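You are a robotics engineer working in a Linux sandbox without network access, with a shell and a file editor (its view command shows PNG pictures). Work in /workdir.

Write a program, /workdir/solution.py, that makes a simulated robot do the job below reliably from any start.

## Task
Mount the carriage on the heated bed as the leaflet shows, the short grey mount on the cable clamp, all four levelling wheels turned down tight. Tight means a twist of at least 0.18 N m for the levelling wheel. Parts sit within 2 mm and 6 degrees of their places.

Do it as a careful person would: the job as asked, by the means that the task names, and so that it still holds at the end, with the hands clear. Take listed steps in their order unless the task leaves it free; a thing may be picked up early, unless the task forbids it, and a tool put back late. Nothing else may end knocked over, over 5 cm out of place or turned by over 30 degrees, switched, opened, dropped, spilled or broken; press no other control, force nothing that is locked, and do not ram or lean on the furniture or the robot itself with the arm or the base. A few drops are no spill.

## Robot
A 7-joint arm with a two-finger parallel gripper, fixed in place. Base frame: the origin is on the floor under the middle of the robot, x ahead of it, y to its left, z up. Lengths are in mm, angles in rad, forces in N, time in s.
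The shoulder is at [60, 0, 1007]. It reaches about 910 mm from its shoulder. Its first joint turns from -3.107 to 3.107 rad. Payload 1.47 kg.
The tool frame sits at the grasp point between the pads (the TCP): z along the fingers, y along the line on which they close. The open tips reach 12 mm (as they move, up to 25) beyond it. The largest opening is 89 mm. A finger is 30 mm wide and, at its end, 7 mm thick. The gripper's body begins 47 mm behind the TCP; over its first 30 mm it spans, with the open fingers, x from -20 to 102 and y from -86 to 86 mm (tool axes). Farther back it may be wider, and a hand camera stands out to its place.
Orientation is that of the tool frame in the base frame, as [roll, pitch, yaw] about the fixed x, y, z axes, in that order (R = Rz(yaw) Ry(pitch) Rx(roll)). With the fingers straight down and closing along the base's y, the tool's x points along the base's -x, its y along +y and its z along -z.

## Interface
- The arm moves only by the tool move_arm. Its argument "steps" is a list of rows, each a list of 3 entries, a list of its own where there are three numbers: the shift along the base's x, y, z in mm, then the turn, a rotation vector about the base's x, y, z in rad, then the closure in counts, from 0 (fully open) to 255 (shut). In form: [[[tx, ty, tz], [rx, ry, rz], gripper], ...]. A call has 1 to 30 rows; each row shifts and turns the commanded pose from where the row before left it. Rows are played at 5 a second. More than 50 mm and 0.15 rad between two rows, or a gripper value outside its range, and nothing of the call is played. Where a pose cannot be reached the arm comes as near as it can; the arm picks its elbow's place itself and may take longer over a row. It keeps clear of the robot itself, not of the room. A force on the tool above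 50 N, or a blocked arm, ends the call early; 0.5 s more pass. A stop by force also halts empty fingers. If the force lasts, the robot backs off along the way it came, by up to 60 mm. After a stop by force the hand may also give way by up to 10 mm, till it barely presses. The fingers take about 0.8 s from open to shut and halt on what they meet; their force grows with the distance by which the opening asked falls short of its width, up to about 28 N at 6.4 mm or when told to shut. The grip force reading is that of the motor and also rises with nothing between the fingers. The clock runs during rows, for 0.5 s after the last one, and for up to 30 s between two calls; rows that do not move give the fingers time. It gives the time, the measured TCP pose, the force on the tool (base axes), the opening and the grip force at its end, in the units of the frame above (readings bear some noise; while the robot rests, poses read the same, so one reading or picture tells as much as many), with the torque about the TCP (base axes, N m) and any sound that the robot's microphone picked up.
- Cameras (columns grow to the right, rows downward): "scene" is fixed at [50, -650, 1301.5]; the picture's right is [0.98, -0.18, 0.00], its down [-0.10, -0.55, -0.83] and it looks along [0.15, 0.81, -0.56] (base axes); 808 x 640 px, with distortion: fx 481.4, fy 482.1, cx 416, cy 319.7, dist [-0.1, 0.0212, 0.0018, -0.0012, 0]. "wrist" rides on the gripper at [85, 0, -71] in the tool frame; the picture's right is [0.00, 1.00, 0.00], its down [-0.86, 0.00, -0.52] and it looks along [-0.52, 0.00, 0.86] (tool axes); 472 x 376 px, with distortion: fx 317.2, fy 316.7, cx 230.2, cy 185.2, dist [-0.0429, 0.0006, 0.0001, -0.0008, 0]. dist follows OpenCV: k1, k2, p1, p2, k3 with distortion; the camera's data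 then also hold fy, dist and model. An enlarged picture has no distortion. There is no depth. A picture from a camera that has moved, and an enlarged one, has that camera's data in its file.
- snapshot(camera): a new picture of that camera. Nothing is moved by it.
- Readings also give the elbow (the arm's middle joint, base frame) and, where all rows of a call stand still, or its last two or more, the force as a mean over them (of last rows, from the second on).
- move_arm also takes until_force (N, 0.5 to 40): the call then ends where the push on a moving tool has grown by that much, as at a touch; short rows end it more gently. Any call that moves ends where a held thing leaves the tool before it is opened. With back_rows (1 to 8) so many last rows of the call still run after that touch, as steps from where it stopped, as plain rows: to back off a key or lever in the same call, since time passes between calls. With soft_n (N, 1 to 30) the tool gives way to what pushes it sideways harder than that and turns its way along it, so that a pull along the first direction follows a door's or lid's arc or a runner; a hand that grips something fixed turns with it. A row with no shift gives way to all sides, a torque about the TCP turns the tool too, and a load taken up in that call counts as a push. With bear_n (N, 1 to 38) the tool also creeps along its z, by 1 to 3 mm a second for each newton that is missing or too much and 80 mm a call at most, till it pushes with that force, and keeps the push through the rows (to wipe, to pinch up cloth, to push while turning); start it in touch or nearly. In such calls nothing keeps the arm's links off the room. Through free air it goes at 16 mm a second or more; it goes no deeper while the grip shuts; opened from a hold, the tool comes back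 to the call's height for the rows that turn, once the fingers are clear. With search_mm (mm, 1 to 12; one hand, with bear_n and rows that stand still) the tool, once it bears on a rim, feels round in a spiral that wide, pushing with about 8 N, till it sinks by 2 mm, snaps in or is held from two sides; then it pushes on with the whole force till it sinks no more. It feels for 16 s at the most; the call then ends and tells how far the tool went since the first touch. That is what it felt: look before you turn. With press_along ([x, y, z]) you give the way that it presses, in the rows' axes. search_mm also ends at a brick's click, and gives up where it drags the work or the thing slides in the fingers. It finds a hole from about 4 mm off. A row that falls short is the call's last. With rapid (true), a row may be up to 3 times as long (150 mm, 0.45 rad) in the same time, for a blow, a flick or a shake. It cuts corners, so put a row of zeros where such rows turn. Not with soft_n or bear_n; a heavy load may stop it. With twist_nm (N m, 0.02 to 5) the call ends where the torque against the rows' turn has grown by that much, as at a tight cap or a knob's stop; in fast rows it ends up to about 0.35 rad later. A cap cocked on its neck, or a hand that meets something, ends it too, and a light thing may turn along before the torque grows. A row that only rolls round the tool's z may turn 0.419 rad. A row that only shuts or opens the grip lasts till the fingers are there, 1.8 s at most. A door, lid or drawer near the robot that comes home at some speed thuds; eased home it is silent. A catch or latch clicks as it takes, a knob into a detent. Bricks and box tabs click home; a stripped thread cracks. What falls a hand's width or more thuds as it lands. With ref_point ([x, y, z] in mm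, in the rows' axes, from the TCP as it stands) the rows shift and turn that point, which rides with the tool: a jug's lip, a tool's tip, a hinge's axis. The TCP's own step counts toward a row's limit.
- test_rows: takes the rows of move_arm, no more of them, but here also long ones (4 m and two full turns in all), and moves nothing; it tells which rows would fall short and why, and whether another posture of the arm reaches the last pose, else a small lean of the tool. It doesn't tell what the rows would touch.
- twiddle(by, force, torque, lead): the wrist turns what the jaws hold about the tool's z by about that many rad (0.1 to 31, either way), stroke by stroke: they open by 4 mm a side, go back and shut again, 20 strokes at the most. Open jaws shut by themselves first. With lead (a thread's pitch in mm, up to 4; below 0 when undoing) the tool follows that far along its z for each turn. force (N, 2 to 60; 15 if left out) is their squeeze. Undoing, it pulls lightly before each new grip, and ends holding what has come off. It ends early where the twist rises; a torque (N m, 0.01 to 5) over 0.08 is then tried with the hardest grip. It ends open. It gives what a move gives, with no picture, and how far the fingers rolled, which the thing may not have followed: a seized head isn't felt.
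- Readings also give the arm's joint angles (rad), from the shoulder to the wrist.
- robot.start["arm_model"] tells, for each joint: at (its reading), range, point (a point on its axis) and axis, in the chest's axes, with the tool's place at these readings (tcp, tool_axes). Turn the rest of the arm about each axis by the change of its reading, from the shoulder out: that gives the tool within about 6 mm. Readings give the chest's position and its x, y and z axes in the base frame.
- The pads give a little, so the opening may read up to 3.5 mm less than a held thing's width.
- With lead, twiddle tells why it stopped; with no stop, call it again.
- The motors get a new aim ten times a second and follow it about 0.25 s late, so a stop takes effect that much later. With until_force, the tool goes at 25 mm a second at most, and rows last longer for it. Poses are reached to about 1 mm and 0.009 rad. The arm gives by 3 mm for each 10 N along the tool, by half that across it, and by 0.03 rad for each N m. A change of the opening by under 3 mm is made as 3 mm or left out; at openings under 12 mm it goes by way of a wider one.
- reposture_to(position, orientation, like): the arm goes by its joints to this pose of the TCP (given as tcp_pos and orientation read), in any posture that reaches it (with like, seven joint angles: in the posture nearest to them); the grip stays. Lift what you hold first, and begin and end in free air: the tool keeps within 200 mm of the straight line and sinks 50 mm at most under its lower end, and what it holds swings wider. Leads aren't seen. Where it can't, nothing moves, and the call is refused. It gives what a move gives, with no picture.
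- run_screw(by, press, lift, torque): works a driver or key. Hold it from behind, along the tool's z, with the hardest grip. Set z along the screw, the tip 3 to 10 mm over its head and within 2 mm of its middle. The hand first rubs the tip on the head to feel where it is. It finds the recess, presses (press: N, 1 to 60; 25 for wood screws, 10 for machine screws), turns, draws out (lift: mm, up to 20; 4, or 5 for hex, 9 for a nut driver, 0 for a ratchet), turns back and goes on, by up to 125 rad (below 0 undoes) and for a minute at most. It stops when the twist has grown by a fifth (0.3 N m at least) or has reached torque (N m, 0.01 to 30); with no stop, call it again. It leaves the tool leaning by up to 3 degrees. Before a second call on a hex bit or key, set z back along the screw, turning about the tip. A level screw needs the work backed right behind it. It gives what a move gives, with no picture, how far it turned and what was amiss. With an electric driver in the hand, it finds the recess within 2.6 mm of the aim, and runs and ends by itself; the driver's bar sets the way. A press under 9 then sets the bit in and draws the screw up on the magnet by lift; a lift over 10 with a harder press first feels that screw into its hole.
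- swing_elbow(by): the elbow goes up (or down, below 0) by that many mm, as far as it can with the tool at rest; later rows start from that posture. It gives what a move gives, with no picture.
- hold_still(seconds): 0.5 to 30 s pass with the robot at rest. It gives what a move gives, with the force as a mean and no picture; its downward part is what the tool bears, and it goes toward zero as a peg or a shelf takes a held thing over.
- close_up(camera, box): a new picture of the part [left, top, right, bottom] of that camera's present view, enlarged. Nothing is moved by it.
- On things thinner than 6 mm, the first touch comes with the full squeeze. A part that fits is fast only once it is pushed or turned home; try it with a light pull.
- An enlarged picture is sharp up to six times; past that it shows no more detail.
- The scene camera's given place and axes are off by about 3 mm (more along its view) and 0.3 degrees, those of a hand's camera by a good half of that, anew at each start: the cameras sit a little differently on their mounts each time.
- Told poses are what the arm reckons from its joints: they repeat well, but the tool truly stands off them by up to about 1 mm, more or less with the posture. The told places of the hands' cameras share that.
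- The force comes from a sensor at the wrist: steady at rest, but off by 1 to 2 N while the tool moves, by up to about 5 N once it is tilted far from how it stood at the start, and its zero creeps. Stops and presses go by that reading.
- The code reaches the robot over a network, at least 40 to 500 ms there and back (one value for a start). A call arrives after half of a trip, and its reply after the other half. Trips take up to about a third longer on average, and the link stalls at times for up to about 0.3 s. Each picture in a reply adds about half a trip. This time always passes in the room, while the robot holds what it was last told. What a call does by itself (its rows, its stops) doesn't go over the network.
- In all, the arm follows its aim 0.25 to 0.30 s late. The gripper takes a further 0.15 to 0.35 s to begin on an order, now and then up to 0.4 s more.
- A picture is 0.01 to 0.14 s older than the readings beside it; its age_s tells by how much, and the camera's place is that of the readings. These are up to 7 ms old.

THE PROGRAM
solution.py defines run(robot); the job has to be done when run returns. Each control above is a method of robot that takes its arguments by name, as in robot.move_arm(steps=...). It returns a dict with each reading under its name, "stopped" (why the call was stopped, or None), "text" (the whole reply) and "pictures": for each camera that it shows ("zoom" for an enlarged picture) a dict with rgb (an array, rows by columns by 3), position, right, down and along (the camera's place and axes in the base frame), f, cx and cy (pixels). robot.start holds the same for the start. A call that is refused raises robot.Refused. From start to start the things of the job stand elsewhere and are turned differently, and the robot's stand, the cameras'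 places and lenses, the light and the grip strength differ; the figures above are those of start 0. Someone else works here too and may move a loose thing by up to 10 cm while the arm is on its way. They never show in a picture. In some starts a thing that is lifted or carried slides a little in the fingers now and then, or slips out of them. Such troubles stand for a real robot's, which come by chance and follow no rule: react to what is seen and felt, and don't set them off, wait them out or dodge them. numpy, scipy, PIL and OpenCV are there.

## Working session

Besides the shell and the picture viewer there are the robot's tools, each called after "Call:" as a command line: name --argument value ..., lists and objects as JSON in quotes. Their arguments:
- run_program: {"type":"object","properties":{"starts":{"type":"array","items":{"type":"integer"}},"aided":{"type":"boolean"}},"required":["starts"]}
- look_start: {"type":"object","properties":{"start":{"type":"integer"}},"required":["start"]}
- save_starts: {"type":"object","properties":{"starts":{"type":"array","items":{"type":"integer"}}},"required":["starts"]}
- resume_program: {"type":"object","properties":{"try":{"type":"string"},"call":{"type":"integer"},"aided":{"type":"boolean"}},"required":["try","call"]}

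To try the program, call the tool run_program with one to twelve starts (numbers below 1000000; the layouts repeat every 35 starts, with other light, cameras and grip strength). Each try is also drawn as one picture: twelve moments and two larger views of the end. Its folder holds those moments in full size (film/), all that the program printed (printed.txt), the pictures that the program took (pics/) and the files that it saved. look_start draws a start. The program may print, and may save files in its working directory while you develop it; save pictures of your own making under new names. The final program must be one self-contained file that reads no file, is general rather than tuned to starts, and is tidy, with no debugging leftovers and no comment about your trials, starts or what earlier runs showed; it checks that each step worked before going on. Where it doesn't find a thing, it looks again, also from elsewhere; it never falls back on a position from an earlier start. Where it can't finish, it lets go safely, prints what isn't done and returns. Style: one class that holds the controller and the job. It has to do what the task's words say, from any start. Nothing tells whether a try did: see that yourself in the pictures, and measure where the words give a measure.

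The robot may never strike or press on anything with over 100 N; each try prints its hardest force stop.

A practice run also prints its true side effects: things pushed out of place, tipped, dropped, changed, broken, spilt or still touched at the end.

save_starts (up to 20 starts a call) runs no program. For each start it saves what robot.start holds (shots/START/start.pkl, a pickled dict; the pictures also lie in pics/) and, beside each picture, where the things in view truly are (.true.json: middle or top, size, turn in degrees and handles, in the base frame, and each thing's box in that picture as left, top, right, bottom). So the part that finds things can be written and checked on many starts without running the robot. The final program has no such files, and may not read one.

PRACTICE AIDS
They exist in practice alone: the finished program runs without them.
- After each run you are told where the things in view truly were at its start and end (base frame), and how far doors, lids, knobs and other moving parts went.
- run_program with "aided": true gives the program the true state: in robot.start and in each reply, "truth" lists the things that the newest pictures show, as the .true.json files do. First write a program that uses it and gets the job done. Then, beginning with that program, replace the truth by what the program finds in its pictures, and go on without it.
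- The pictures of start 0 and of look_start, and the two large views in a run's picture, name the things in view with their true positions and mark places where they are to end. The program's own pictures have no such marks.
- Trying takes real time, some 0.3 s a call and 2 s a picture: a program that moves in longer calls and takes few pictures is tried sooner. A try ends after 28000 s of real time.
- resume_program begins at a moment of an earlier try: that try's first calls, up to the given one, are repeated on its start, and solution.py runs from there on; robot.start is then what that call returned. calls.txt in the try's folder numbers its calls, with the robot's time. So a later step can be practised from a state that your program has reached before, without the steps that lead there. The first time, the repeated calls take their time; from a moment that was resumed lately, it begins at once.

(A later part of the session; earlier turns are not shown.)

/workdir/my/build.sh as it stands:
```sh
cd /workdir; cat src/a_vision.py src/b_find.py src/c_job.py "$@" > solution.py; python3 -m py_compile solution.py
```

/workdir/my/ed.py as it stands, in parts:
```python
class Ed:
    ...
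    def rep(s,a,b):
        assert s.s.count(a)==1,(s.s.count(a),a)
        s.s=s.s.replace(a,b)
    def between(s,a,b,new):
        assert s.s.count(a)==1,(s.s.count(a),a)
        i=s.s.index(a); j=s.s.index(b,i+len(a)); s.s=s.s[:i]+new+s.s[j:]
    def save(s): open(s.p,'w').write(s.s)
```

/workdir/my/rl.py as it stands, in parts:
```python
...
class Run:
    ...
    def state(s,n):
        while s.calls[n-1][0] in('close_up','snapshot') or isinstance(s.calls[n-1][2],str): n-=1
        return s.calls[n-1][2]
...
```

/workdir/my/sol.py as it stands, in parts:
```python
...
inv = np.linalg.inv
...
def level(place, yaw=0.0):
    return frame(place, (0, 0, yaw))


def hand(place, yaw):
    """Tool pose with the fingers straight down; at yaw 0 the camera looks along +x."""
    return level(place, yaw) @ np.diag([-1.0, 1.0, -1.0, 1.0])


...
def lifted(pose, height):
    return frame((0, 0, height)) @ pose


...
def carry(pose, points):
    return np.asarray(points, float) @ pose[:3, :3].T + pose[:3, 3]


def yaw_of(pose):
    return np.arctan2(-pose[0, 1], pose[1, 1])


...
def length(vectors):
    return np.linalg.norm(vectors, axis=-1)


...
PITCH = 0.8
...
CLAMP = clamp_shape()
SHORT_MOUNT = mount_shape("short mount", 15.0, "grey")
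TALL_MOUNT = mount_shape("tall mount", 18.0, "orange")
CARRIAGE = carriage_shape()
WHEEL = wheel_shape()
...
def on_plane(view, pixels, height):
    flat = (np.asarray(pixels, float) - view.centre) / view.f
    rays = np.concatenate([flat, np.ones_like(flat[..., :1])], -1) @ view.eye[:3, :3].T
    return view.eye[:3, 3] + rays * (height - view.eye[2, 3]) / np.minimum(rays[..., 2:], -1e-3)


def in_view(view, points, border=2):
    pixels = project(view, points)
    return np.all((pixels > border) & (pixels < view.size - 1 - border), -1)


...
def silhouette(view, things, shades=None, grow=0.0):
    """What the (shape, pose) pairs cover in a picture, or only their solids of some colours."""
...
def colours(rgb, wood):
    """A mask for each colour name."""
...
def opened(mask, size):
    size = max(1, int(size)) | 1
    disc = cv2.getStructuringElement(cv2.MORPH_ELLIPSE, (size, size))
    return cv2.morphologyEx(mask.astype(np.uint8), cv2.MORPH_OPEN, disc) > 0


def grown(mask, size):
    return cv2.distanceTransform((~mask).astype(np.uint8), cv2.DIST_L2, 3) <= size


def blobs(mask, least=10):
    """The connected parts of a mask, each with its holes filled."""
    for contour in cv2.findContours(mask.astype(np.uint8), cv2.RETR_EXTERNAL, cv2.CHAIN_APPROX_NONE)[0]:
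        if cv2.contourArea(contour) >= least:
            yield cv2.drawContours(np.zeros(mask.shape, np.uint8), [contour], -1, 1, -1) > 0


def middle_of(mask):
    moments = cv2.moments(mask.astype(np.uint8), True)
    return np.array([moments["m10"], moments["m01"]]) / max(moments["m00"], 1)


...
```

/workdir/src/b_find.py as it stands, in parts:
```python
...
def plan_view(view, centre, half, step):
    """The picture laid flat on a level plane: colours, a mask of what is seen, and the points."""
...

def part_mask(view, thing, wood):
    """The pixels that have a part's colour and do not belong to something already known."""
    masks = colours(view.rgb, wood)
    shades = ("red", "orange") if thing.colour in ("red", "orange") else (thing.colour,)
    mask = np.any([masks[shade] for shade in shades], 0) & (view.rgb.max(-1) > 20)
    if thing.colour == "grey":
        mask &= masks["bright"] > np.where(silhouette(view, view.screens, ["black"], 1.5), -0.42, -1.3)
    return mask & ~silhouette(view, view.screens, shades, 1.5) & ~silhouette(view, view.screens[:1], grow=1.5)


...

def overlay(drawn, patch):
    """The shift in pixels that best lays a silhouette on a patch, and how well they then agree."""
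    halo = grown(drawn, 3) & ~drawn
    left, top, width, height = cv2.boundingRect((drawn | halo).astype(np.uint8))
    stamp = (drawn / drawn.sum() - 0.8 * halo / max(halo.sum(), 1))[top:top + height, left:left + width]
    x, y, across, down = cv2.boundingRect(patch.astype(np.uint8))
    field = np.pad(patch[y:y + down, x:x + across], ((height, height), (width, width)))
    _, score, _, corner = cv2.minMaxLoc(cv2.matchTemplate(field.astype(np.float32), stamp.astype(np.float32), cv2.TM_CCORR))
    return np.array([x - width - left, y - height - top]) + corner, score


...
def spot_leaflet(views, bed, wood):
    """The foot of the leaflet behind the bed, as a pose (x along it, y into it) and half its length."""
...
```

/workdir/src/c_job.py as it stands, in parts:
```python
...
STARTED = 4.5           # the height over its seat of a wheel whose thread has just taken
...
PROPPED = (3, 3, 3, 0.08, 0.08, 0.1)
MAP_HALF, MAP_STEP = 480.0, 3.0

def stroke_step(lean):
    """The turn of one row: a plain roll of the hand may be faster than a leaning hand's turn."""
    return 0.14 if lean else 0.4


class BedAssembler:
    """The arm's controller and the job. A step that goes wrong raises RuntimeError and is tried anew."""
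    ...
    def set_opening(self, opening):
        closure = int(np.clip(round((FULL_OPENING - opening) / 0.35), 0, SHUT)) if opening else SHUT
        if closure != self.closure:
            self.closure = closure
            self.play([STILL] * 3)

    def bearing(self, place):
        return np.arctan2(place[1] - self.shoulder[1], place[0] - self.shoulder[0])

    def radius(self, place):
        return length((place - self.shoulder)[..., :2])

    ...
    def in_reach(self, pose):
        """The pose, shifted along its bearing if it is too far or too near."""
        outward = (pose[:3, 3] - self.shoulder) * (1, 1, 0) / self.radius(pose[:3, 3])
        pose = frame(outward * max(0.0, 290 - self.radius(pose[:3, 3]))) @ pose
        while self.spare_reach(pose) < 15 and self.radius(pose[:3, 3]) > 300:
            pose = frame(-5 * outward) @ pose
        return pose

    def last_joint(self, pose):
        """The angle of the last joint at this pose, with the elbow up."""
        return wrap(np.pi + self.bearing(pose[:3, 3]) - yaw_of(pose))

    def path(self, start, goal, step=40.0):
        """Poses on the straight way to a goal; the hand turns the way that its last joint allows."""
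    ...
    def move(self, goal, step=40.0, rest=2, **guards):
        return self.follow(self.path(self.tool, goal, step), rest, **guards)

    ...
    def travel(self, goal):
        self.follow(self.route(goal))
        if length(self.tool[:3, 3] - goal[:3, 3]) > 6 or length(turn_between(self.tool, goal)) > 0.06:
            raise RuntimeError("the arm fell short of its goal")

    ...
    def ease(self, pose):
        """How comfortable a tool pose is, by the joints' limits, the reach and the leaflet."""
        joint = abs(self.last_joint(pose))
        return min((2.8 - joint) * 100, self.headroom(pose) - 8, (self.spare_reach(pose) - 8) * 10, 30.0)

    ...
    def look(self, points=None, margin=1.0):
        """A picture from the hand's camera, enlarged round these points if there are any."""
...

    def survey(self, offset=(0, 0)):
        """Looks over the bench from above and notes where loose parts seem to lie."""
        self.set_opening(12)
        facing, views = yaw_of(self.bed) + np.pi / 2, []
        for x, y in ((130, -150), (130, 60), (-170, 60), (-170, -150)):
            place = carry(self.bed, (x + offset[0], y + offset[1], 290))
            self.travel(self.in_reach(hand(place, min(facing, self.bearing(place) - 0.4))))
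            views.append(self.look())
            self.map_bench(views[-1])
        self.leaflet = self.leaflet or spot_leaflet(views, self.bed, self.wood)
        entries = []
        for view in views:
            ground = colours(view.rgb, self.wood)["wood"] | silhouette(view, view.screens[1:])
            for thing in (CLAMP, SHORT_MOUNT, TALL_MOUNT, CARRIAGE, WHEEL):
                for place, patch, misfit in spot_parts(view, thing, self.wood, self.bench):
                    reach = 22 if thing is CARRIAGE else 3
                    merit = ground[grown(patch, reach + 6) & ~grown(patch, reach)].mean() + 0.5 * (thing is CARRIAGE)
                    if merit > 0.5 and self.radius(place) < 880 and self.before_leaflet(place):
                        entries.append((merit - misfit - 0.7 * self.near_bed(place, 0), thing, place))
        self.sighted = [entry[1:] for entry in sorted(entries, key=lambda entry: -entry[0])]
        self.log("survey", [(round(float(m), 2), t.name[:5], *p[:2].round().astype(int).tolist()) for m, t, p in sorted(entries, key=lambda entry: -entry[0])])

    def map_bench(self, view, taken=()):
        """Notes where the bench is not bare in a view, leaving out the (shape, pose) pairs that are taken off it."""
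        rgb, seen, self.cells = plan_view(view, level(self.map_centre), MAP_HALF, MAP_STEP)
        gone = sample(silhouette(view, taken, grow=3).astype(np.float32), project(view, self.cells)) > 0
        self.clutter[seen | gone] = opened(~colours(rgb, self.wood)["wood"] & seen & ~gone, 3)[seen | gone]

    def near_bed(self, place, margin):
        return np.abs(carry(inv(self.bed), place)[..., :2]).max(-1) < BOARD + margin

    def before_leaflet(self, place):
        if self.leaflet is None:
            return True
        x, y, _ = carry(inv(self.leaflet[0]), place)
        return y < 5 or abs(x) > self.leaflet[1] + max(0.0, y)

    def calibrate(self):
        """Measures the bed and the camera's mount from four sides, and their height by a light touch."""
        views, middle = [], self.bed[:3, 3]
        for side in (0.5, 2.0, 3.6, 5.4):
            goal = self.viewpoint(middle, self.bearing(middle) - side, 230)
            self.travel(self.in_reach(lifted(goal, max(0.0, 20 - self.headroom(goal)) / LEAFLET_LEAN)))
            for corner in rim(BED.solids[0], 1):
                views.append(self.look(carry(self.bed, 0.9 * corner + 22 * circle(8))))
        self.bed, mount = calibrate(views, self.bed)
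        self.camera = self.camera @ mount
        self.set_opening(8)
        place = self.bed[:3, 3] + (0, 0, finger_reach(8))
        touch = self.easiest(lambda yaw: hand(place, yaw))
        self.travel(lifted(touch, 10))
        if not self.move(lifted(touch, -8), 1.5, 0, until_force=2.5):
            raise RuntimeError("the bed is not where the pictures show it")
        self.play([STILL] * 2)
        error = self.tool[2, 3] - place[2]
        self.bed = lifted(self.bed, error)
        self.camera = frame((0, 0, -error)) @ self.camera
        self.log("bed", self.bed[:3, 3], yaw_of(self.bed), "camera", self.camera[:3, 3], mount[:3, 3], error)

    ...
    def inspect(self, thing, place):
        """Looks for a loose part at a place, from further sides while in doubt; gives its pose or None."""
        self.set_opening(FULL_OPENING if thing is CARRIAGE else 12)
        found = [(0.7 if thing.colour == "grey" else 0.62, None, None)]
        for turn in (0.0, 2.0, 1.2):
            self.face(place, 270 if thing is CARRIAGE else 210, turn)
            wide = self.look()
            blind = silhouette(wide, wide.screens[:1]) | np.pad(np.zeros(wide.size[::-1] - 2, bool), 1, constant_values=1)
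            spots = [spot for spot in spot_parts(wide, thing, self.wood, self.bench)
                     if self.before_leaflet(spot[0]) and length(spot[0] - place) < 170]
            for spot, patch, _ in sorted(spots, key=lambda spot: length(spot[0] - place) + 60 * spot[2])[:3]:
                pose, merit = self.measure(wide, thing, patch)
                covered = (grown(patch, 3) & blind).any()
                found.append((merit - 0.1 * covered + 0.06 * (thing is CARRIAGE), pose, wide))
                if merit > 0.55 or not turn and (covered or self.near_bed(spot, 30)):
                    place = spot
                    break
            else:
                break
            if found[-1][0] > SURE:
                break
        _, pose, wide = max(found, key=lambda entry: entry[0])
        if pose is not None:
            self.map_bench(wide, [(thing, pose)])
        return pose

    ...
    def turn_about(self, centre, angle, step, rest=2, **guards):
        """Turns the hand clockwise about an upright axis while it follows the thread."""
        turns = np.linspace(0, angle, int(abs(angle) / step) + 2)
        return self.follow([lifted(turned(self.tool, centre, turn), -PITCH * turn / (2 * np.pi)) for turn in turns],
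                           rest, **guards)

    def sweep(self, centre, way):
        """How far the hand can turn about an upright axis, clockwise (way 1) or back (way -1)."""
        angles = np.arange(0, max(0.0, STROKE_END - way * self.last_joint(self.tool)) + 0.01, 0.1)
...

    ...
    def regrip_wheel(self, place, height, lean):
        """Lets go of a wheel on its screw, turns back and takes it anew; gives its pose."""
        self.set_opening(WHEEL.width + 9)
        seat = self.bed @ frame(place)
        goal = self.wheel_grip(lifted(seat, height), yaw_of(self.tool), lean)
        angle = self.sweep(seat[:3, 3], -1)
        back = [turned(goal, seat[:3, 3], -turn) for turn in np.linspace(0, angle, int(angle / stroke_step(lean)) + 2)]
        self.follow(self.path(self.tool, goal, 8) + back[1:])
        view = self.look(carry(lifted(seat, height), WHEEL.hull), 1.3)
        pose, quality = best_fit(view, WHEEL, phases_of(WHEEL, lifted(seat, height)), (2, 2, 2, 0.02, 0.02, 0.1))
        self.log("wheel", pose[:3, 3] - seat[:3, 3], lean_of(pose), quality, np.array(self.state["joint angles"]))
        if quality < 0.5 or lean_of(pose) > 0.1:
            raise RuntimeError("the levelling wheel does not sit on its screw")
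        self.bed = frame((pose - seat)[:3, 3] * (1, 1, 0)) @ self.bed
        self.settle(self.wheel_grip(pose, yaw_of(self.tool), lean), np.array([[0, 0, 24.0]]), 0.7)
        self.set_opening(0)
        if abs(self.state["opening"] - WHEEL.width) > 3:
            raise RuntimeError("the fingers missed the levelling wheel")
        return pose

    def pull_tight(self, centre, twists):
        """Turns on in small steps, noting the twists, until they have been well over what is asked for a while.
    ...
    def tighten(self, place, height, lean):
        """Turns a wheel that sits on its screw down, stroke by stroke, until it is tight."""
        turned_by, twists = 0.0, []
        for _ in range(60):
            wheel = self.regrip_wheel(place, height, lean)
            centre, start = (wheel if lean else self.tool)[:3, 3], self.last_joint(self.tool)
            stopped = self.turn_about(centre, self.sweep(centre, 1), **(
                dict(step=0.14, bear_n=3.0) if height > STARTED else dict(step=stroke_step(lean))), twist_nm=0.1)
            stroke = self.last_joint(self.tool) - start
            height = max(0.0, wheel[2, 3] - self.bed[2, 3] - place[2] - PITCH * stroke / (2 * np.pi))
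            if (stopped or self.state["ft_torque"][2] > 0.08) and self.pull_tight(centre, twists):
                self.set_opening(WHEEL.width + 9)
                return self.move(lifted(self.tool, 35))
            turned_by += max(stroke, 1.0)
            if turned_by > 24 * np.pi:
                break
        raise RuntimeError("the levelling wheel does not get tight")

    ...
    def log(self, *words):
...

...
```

View /workdir/my/sheet.png

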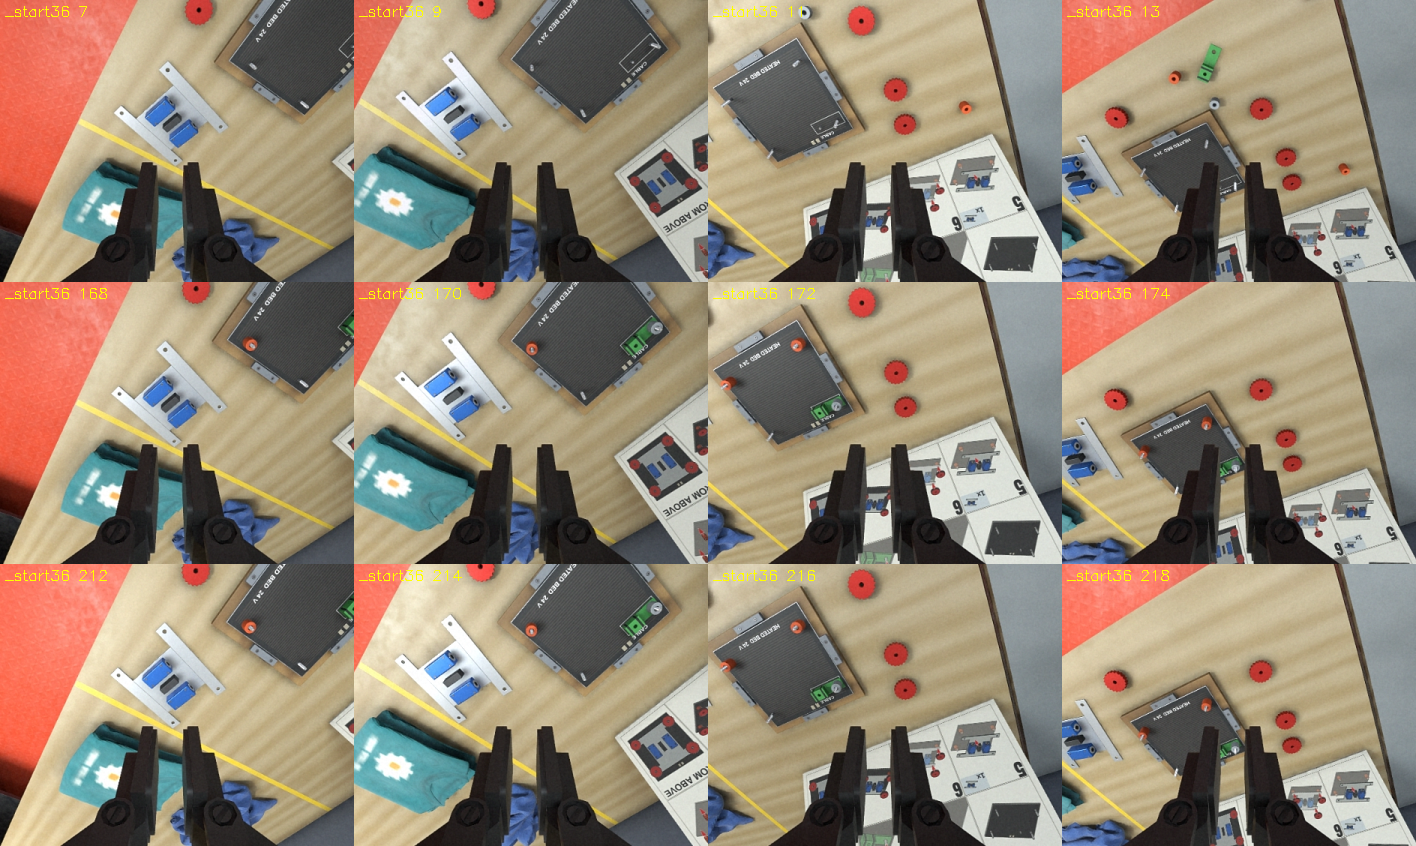

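```bash
cd /workdir && ls shots | tr '\n' ' '; python3 - <<'E'
import json,glob,numpy as np
for d in sorted(glob.glob('/workdir/shots/*'),key=lambda s:int(s.split('/')[-1])):
    th={}
    for f in glob.glob(d+'/pics/*.true.json')+glob.glob(d+'/*.true.json'):
        t=json.load(open(f)); t=t['things'] if isinstance(t,dict) else t
        for e in t: th[(e['name'],tuple(e['centre']))]=e
    bed=[e for e in th.values() if 'heated' in e['name']]
    if not bed: print(d,'nobed'); continue
    b=np.array(bed[0]['centre'][:2]); a=np.radians(bed[0]['yaw']); R=np.array([[np.cos(a),np.sin(a)],[-np.sin(a),np.cos(a)]])
    P=np.array([e['centre'][:2] for e in th.values() if any(k in e['name'] for k in('mount','wheel','clamp','carriage'))])
    L=(P-b)@R.T
    print(d.split('/')[-1],b,bed[0]['yaw'],len(P),'x',L[:,0].min().round(),L[:,0].max().round(),'y',L[:,1].min().round(),L[:,1].max().round(),'maxabs',np.abs(P-b).max(),'r',np.hypot(*(P-(60,0)).T).min().round(),np.hypot(*(P-(60,0)).T).max().round())
E
```

```text
0 1 10 11 12 13 14 15 16 17 18 19 2 20 21 22 3 4 5 6 7 8 9 /workdir/shots/0 nobed
/workdir/shots/1 nobed
/workdir/shots/2 nobed
/workdir/shots/3 nobed
4 [410. 339.] -45.0 10 x -308.0 209.0 y -156.0 175.0 maxabs 321.0 r 354.0 715.0
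5 [587. 375.] -45.0 10 x -254.0 196.0 y -182.0 159.0 maxabs 257.0 r 487.0 797.0
6 [445. 375.] -45.0 10 x -278.0 198.0 y -156.0 183.0 maxabs 272.0 r 381.0 731.0
7 [481. 339.] -45.0 10 x -264.0 260.0 y -151.0 169.0 maxabs 290.0 r 440.0 708.0
8 [481. 410.] -45.0 10 x -270.0 243.0 y -172.0 221.0 maxabs 288.0 r 429.0 828.0
/workdir/shots/9 nobed
10 [552. 269.] -45.0 10 x -296.0 216.0 y -183.0 161.0 maxabs 302.0 r 361.0 733.0
11 [622. 269.] -45.0 10 x -240.0 204.0 y -180.0 151.0 maxabs 263.0 r 453.0 804.0
12 [552. 269.] -45.0 10 x -262.0 220.0 y -169.0 223.0 maxabs 280.0 r 379.0 762.0
13 [530. 200.] -90.0 10 x -285.0 192.0 y -181.0 177.0 maxabs 285.0 r 361.0 698.0
/workdir/shots/14 nobed
15 [445. 304.] -45.0 10 x -262.0 212.0 y -180.0 150.0 maxabs 255.0 r 310.0 656.0
16 [445. 304.] -45.0 10 x -256.0 218.0 y -161.0 180.0 maxabs 274.0 r 338.0 677.0
17 [ 480. -100.] -90.0 10 x -265.0 203.0 y -160.0 151.0 maxabs 265.0 r 261.0 613.0
18 [552. 269.] -45.0 10 x -266.0 221.0 y -141.0 158.0 maxabs 255.0 r 398.0 719.0
19 [587. 304.] -45.0 10 x -273.0 209.0 y -182.0 218.0 maxabs 302.0 r 418.0 806.0
/workdir/shots/20 nobed
/workdir/shots/21 nobed
22 [516. 304.] -45.0 10 x -229.0 214.0 y -206.0 221.0 maxabs 288.0 r 346.0 763.0
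```

```bash
cd /workdir && python3 - <<'E'
import sys; sys.path.insert(0,'my')
from ed import Ed
e=Ed('b_find.py')
e.between('def part_mask(view, thing, wood):','def overlay(','''def part_mask(view, thing, masks):
    """The pixels that have a part's colour and do not belong to something already known."""
    shades = ("red", "orange") if thing.colour in ("red", "orange") else (thing.colour,)
    mask = np.any([masks[shade] for shade in shades], 0) & (view.rgb.max(-1) > 20)
    if thing.colour == "grey":
        mask &= masks["bright"] > np.where(silhouette(view, view.screens, ["black"], 1.5), -0.42, -1.3)
    return mask & ~silhouette(view, view.screens, shades, 1.5) & ~silhouette(view, view.screens[:1], grow=1.5)


def spot_parts(view, thing, wood, bench):
    """Patches on the bench that have a part's colour and roughly its size, as (place, mask, merit) triples."""
    masks, mm = colours(view.rgb, wood), view.f / (view.eye[2, 3] - bench)
    mask = opened(part_mask(view, thing, masks), (4 if thing.colour == "grey" else 1.5) * mm)
    ground = masks["wood"] | silhouette(view, view.screens)
    found = []
    for group in blobs(grown(mask, {"blue": 19, "green": 3}.get(thing.colour, 0) * mm)):
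        patch = group & mask if thing is CARRIAGE else group & ~grown(~group, 3 * mm * (thing is CLAMP))
        place = on_plane(view, middle_of(patch), bench + thing.middle[2])
        expected = silhouette(view, [(thing, level(place - thing.middle))], [thing.colour]).sum()
        if not (patch.any() and 0.35 * expected < patch.sum() < (2.4 if thing is WHEEL else 5) * expected):
            continue
        gap = (26 if thing is CARRIAGE else 3.5) * mm
        on_bench = ground[grown(patch, gap + 7 * mm) & ~grown(patch, gap)].mean() + 0.5 * (thing is CARRIAGE)
        hue = masks[thing.colour][patch].mean() if thing is TALL_MOUNT else 1.0
        if on_bench > 0.35:
            found.append((place, patch, hue * on_bench - abs(np.log(patch.sum() / expected))))
    return found


''')
e.save()
e=Ed('c_job.py')
e.between('    def survey(self, offset=(0, 0)):','    def map_bench(','''    def survey(self, offset=(0, 0)):
        """Looks over the bench from above, on to its ends, and notes where loose parts seem to lie."""
        self.set_opening(12)
        facing, views = yaw_of(self.bed) + np.pi / 2, []
        for x, y in ((130, -150), (130, 60), (-170, 60), (-170, -150)):
            place = carry(self.bed, (x + offset[0], y + offset[1], LOOKOUT))
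            self.travel(self.in_reach(hand(place, min(facing, self.bearing(place) - 0.4))))
            views.append(self.look())
        self.leaflet = self.leaflet or spot_leaflet(views, self.bed, self.wood)
        for _ in range(5):
            goal = self.next_lookout(views)
            if goal is None:
                break
            self.travel(goal)
            views.append(self.look())
        entries = []
        for view in views:
            self.map_bench(view)
            for thing in (CLAMP, SHORT_MOUNT, TALL_MOUNT, CARRIAGE, WHEEL):
                for place, _, merit in spot_parts(view, thing, self.wood, self.bench):
                    doubt = 0.7 * self.near_bed(place, 0) + max(0.0, length(place - self.map_centre) - 360) / 150
                    if self.within_range(place):
                        entries.append((merit - doubt, thing, place))
        self.sighted = [entry[1:] for entry in sorted(entries, key=lambda entry: -entry[0])]
        self.log("survey", len(views), [(round(float(m), 2), t.name[:5], *p[:2].round().astype(int).tolist()) for m, t, p in sorted(entries, key=lambda entry: -entry[0])])

    def next_lookout(self, views):
        """The tool pose that shows most of the bench that these views leave out; None if little is left."""
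        seen = bare = False
        for view in views:
            rgb, clear, cells = plan_view(view, level(self.map_centre), MAP_HALF, MAP_STEP)
            clear &= in_view(view, cells, 15) & (length(cells - view.eye[:3, 3]) < 650)
            seen, bare = seen | clear, bare | clear & colours(rgb, self.wood)["wood"]
        unseen = grown(opened(bare, 9), 75 / MAP_STEP) & ~seen & ~self.near_bed(cells, 15) & self.within_range(cells)
        cells = cells[opened(unseen, 5)]

        def gain(pose):
            x, y, _ = carry(inv(pose), cells).T
            return np.sum((np.abs(x + 55) < 115) & (np.abs(y) < 220)) * MAP_STEP ** 2 * (self.ease(pose) > 5)

        goal = max((self.in_reach(hand(carry(self.bed, (x, y, LOOKOUT)), yaw)) for x in range(-260, 240, 120)
                    for y in (-170, -55, 60) for yaw in np.arange(12) * np.pi / 6), key=gain)
        self.log("lookout", gain(goal), carry(inv(self.bed), goal[:3, 3]), len(cells) * 9)
        return goal if gain(goal) > 2500 else None

''')
e.between('    def before_leaflet(self, place):','    def calibrate(self):','''    def within_range(self, place):
        """Whether a loose part could lie there: near the bed, within reach and not behind the leaflet."""
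        near = (self.radius(place) < 880) & (length(place - self.map_centre) < MAP_HALF)
        if self.leaflet is None:
            return near
        x, y, _ = np.moveaxis(carry(inv(self.leaflet[0]), place), -1, 0)
        return near & ((y < 5) | (np.abs(x) > self.leaflet[1] + np.maximum(0.0, y)))

''')
e.rep('if self.before_leaflet(spot[0]) and length','if self.within_range(spot[0]) and length')
e.rep('length(spot[0] - place) + 60 * spot[2]','length(spot[0] - place) - 60 * spot[2]')
e.rep('MAP_HALF, MAP_STEP = 480.0, 3.0','''MAP_HALF, MAP_STEP = 510.0, 3.0
LOOKOUT = 290.0         # the height over the bed from which the bench is looked over''')
e.between('''            centre, start = (wheel if lean else self.tool)[:3, 3], self.last_joint(self.tool)
''','''                self.set_opening(WHEEL.width + 9)
                return self.move(lifted(self.tool, 35))''','''            centre, start = (wheel if lean else self.tool)[:3, 3], self.last_joint(self.tool)
            seated = max(twists[-6:], default=0.0) > 0.12
            if not seated:
                push = dict(step=0.14, bear_n=3.0) if height > STARTED else dict(step=stroke_step(lean))
                seated = self.turn_about(centre, self.sweep(centre, 1), twist_nm=0.1, **push)
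            stroke = self.last_joint(self.tool) - start
            height = max(0.0, wheel[2, 3] - self.bed[2, 3] - place[2] - PITCH * stroke / (2 * np.pi))
            if (seated or self.state["ft_torque"][2] > 0.08) and self.pull_tight(centre, twists):
''')
e.save()
E
sed -n '/def tighten/,/does not get tight/p' src/c_job.py; sh my/build.sh && cp solution.py my/sol.py
cat > my/t18.py <<'E'
from rl import *
import re
# survey replay: ranks and lookouts
for name in sys.argv[1:]:
    r=Run(name); ns=[i+1 for i,c in enumerate(r.calls) if c[0]=='snapshot' and 'wrist' in c[1].values()]
    first=int(re.search(r'#(\d+) survey',open(r.dir+'/printed.txt').read()).group(1))
    ns=[n for n in ns if n<=first][-4:]
    class R: start=r.start; Refused=KeyError
    j=S.BedAssembler(R); j.bed=r.job['bed']; j.wood=r.job['wood']; j.leaflet=r.job['leaflet']; j.map_centre=r.job['map_centre']; j.camera=r.job['camera']
    j.log=lambda *a: print('   ',*a)
    views=[r.view(n,j.assembly) for n in ns]
    print(name); j.next_lookout(views)
    for t in (S.CLAMP,S.SHORT_MOUNT,S.TALL_MOUNT,S.CARRIAGE,S.WHEEL):
        en=[(round(float(m-0.7*j.near_bed(p,0)-max(0,S.length(p-j.map_centre)-360)/150),2),*p[:2].round().astype(int).tolist()) for v in views for p,_,m in S.spot_parts(v,t,j.wood,j.bench) if j.within_range(p)]
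        print('   ',t.name,sorted(en,reverse=True)[:11])
E
cd my && python3 t18.py 025_start36 025_start18 025_start19 025_start37 025_start40 025_start43 015_start13 018_start12 018_start22
```

```text
    def tighten(self, place, height, lean):
        """Turns a wheel that sits on its screw down, stroke by stroke, until it is tight."""
        turned_by, twists = 0.0, []
        for _ in range(60):
            wheel = self.regrip_wheel(place, height, lean)
            centre, start = (wheel if lean else self.tool)[:3, 3], self.last_joint(self.tool)
            seated = max(twists[-6:], default=0.0) > 0.12
            if not seated:
                push = dict(step=0.14, bear_n=3.0) if height > STARTED else dict(step=stroke_step(lean))
                seated = self.turn_about(centre, self.sweep(centre, 1), twist_nm=0.1, **push)
            stroke = self.last_joint(self.tool) - start
            height = max(0.0, wheel[2, 3] - self.bed[2, 3] - place[2] - PITCH * stroke / (2 * np.pi))
            if (seated or self.state["ft_torque"][2] > 0.08) and self.pull_tight(centre, twists):
                self.set_opening(WHEEL.width + 9)
                return self.move(lifted(self.tool, 35))
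            turned_by += max(stroke, 1.0)
            if turned_by > 24 * np.pi:
                break
        raise RuntimeError("the levelling wheel does not get tight")
025_start36
    lookout 26532.0 [-140. -170.  290.] 46197
    cable clamp [(0.85, 445, 283)]
    short mount [(0.93, 507, 307), (0.87, 507, 308), (0.14, 606, 264), (0.05, 560, 295), (-0.04, 820, -99), (-0.09, 605, 262), (-0.12, 599, 269), (-0.13, 917, 72), (-0.34, 894, 45), (-0.36, 616, 251), (-0.54, 635, 232)]
    tall mount [(0.89, 561, 585), (0.85, 560, 586), (0.83, 482, 238), (-0.31, 619, 507), (-0.75, 589, 154), (-0.82, 570, 465), (-0.87, 581, 156), (-0.97, 623, 502), (-1.05, 491, 385), (-1.11, 570, 464), (-1.19, 585, 155)]
    carriage [(0.78, 741, 82), (0.74, 853, -104), (0.66, 741, 79), (0.41, 747, 88), (-0.58, 906, -63)]
    levelling wheel [(1.0, 585, 155), (0.94, 583, 155), (0.92, 624, 503), (0.92, 571, 466), (0.92, 571, 465), (0.92, 492, 385), (0.87, 492, 384), (0.75, 589, 154), (0.49, 621, 509), (-0.04, 562, 589)]
025_start18
    lookout 28107.0 [-140. -170.  290.] 47340
    cable clamp [(0.84, 443, 177)]
    short mount [(0.85, 309, 352), (0.43, 705, 207), (0.27, 700, 442), (0.12, 501, 229), (0.11, 507, 223), (0.09, 497, 227), (-0.03, 764, -17), (-0.24, 521, 184), (-0.28, 468, 301), (-0.34, 789, 8), (-0.36, 563, 167)]
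    tall mount [(0.91, 680, 367), (0.9, 390, 328), (0.89, 679, 365), (0.86, 450, 525), (0.82, 451, 525), (0.06, 471, 433), (-0.97, 344, 436), (-1.02, 565, 442), (-1.24, 334, 289), (-1.28, 477, 426)]
    carriage [(1.02, 860, -10), (0.89, 713, 115), (0.76, 746, -140), (0.74, 710, 115), (0.59, 709, 123)]
    levelling wheel [(0.92, 567, 443), (0.92, 345, 437), (0.91, 477, 426), (0.91, 335, 289), (0.09, 473, 434)]
025_start19
    lookout 28017.0 [-140. -170.  290.] 42921
    cable clamp [(0.8, 417, 217)]
    short mount [(0.88, 361, 466), (0.65, 736, 239), (0.25, 536, 265), (0.21, 602, 369), (0.21, 538, 261), (0.02, 594, 365), (0.01, 564, 213), (-0.16, 600, 203), (-0.17, 613, 383), (-0.2, 500, 330), (-0.24, 831, 55)]
    tall mount [(0.92, 551, 456), (0.88, 284, 374), (0.83, 479, 233), (-0.89, 611, 588), (-0.9, 463, 442), (-1.17, 358, 373), (-1.18, 406, 314), (-1.42, 464, 442)]
    carriage [(0.9, 732, 152), (0.88, 931, 37), (0.7, 734, 149), (0.65, 733, 151), (0.41, 791, -106)]
    levelling wheel [(0.96, 612, 589), (0.95, 465, 443), (0.92, 359, 374), (0.91, 407, 315), (0.88, 464, 442)]
025_start37
    lookout 31203.0 [-140. -170.  290.] 49437
    cable clamp [(0.88, 494, 107), (0.14, 492, 121)]
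    short mount [(1.0, 381, 474), (0.86, 700, 76), (0.81, 382, 474), (0.24, 467, 258), (0.21, 464, 264), (0.16, 681, 254), (-0.07, 498, 210), (-0.27, 518, 366), (-0.32, 458, 270), (-0.39, 545, 380), (-0.43, 474, 254)]
    tall mount [(0.92, 432, 202), (0.88, 416, 160), (0.88, 296, 356), (-0.79, 391, 537), (-0.95, 481, 619), (-1.2, 469, 455), (-1.21, 391, 537), (-1.28, 298, 276)]
    carriage [(0.71, 695, 154), (0.56, 698, 167), (0.5, 899, 42), (0.22, 707, 173), (0.06, 730, -105)]
    levelling wheel [(0.95, 392, 538), (0.93, 482, 620), (0.91, 470, 456), (0.91, 299, 276), (0.9, 391, 538)]
025_start40
    lookout 30996.0 [-140. -170.  290.] 52821
    cable clamp [(0.82, 504, 204), (0.79, 501, 202)]
    short mount [(0.99, 410, 488), (0.86, 411, 488), (0.53, 783, 491), (0.4, 878, 151), (0.28, 588, 445), (0.28, 536, 334), (0.16, 487, 368), (0.15, 525, 346), (-0.01, 575, 274), (-0.07, 533, 333), (-0.11, 776, 62)]
    tall mount [(0.87, 543, 539), (0.87, 413, 560), (0.86, 647, 525), (0.83, 414, 559), (-0.4, 490, 479), (-0.53, 575, 54), (-0.73, 610, 573), (-1.11, 416, 394), (-1.21, 490, 486), (-1.28, 329, 414)]
    carriage [(0.72, 644, 158), (0.72, 644, 156), (-0.22, 808, -33)]
    levelling wheel [(0.92, 490, 486), (0.92, 417, 394), (0.91, 330, 414), (0.86, 611, 573), (0.58, 492, 480)]
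025_start43
    lookout 34551.0 [-140. -170.  290.] 63162
    cable clamp [(0.79, 536, 123)]
    short mount [(0.84, 595, 366), (0.5, 699, 389), (0.34, 701, 371), (0.32, 705, 137), (0.23, 721, 247), (0.22, 430, 372), (-0.04, 429, 369), (-0.09, 419, 382), (-0.18, 682, 109), (-0.39, 851, 249), (-0.4, 507, 490)]
    tall mount [(0.92, 568, 532), (0.92, 568, 532), (0.89, 429, 220), (0.87, 568, 531), (0.86, 428, 553), (0.44, 337, 221), (-0.25, 336, 653), (-0.51, 329, 504), (-0.96, 320, 497), (-1.07, 342, 653), (-1.11, 511, 197)]
    carriage [(0.76, 665, 308), (-0.14, 771, 117), (-0.73, 728, 17)]
    levelling wheel [(0.93, 321, 498), (0.92, 318, 349), (0.9, 512, 197), (0.9, 343, 654), (0.48, 337, 655), (0.41, 330, 504), (0.18, 569, 534)]
015_start13
    lookout 36630.0 [ 220. -170.  290.] 74655
    cable clamp [(0.83, 348, 214), (0.81, 348, 215)]
    short mount [(0.85, 690, 161), (0.81, 691, 159), (0.72, 692, 159), (0.47, 688, 160), (0.41, 538, -154), (0.28, 495, 68), (0.14, 465, 212), (-0.05, 515, -156), (-0.13, 573, 246), (-0.13, 373, -171), (-0.23, 466, 218)]
    tall mount [(0.89, 352, 330), (0.86, 391, 292), (0.84, 390, 292), (0.83, 397, 466), (-0.21, 707, 70), (-0.24, 607, 359), (-0.36, 667, 225), (-0.52, 706, 61), (-0.6, 679, 226), (-0.7, 609, 366), (-0.81, 561, 483)]
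    carriage [(0.93, 547, -174), (0.92, 497, -4), (0.73, 469, 7)]
    levelling wheel [(0.97, 709, 59), (0.96, 682, 227), (0.95, 563, 484), (0.94, 706, 62), (0.93, 681, 228), (0.91, 682, 225), (0.91, 610, 367), (0.91, 562, 484), (0.89, 611, 366), (0.8, 609, 361), (0.7, 709, 68)]
018_start12
    lookout 28665.0 [-140. -170.  290.] 51390
    cable clamp [(0.85, 368, 219)]
    short mount [(0.97, 458, 367), (0.26, 500, 229), (0.19, 558, 333), (0.07, 507, 223), (0.02, 528, 179), (-0.01, 454, 365), (-0.05, 496, 228), (-0.25, 580, 345), (-0.25, 467, 300), (-0.26, 783, 3), (-0.48, 527, 203)]
    tall mount [(0.9, 671, 376), (0.88, 453, 447), (0.85, 671, 374), (0.82, 453, 446), (-0.67, 492, 528), (-0.85, 483, 98), (-0.91, 396, 434), (-1.08, 492, 529), (-1.21, 271, 359), (-1.26, 399, 436), (-1.41, 485, 98)]
    carriage [(0.99, 860, -20), (0.71, 624, 27), (0.42, 728, -125), (0.16, 625, 38)]
    levelling wheel [(0.98, 399, 437), (0.97, 494, 531), (0.95, 485, 97), (0.93, 398, 436), (0.92, 493, 530), (0.91, 271, 360), (0.89, 485, 98)]
018_start22
    lookout 31041.0 [-140. -170.  290.] 49878
    cable clamp [(0.82, 447, 80)]
    short mount [(0.93, 475, 453), (0.26, 464, 264), (0.23, 468, 256), (0.01, 465, 265), (-0.0, 498, 211), (-0.1, 517, 366), (-0.29, 545, 379), (-0.41, 865, 48), (-0.42, 768, 63), (-0.49, 492, 238), (-0.49, 434, 339)]
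    tall mount [(0.86, 543, 592), (0.85, 476, 588), (0.85, 267, 277), (-0.86, 420, 397), (-0.89, 364, 459), (-1.05, 322, 406), (-1.13, 344, 259), (-1.25, 367, 462), (-1.35, 420, 398)]
    carriage [(0.84, 621, 106), (0.82, 623, 108), (0.5, 905, 41), (0.09, 729, -107)]
    levelling wheel [(0.98, 367, 462), (0.95, 421, 398), (0.95, 366, 460), (0.93, 345, 259), (0.93, 323, 407), (0.89, 420, 398)]
```

```bash
cd /workdir && sh my/build.sh src/dev.py && cat my/brief.sh
```

```text
# usage: brief.sh rundir from_call [lines]
grep "DROP\|Trying\|measure [a-z]\|again \[\|gripped\|free place\|TIGHT\|Stopped\|shove\|searched\|Error\|File\|force on\|blocked\|50 N" runs/$1/printed.txt | grep -v "practice" | awk '!($3=="measure" && $(NF-6)<0.6)' | sed 's/headroom.*lean/lean/; s/levelling //; s/; the commanded.*//; s/ share.*//; s/TIGHT.*/TIGHT/; s/  */ /g; s/bed frame/bf/' | awk -v f=$2 '{n=substr($2,2)+0; if (substr($2,1,1)=="#") on=(n>=f); if (on) {if (substr($2,1,1)=="#") $1=""; print}}' | cut -c1-130 | head -${3:-60}
```

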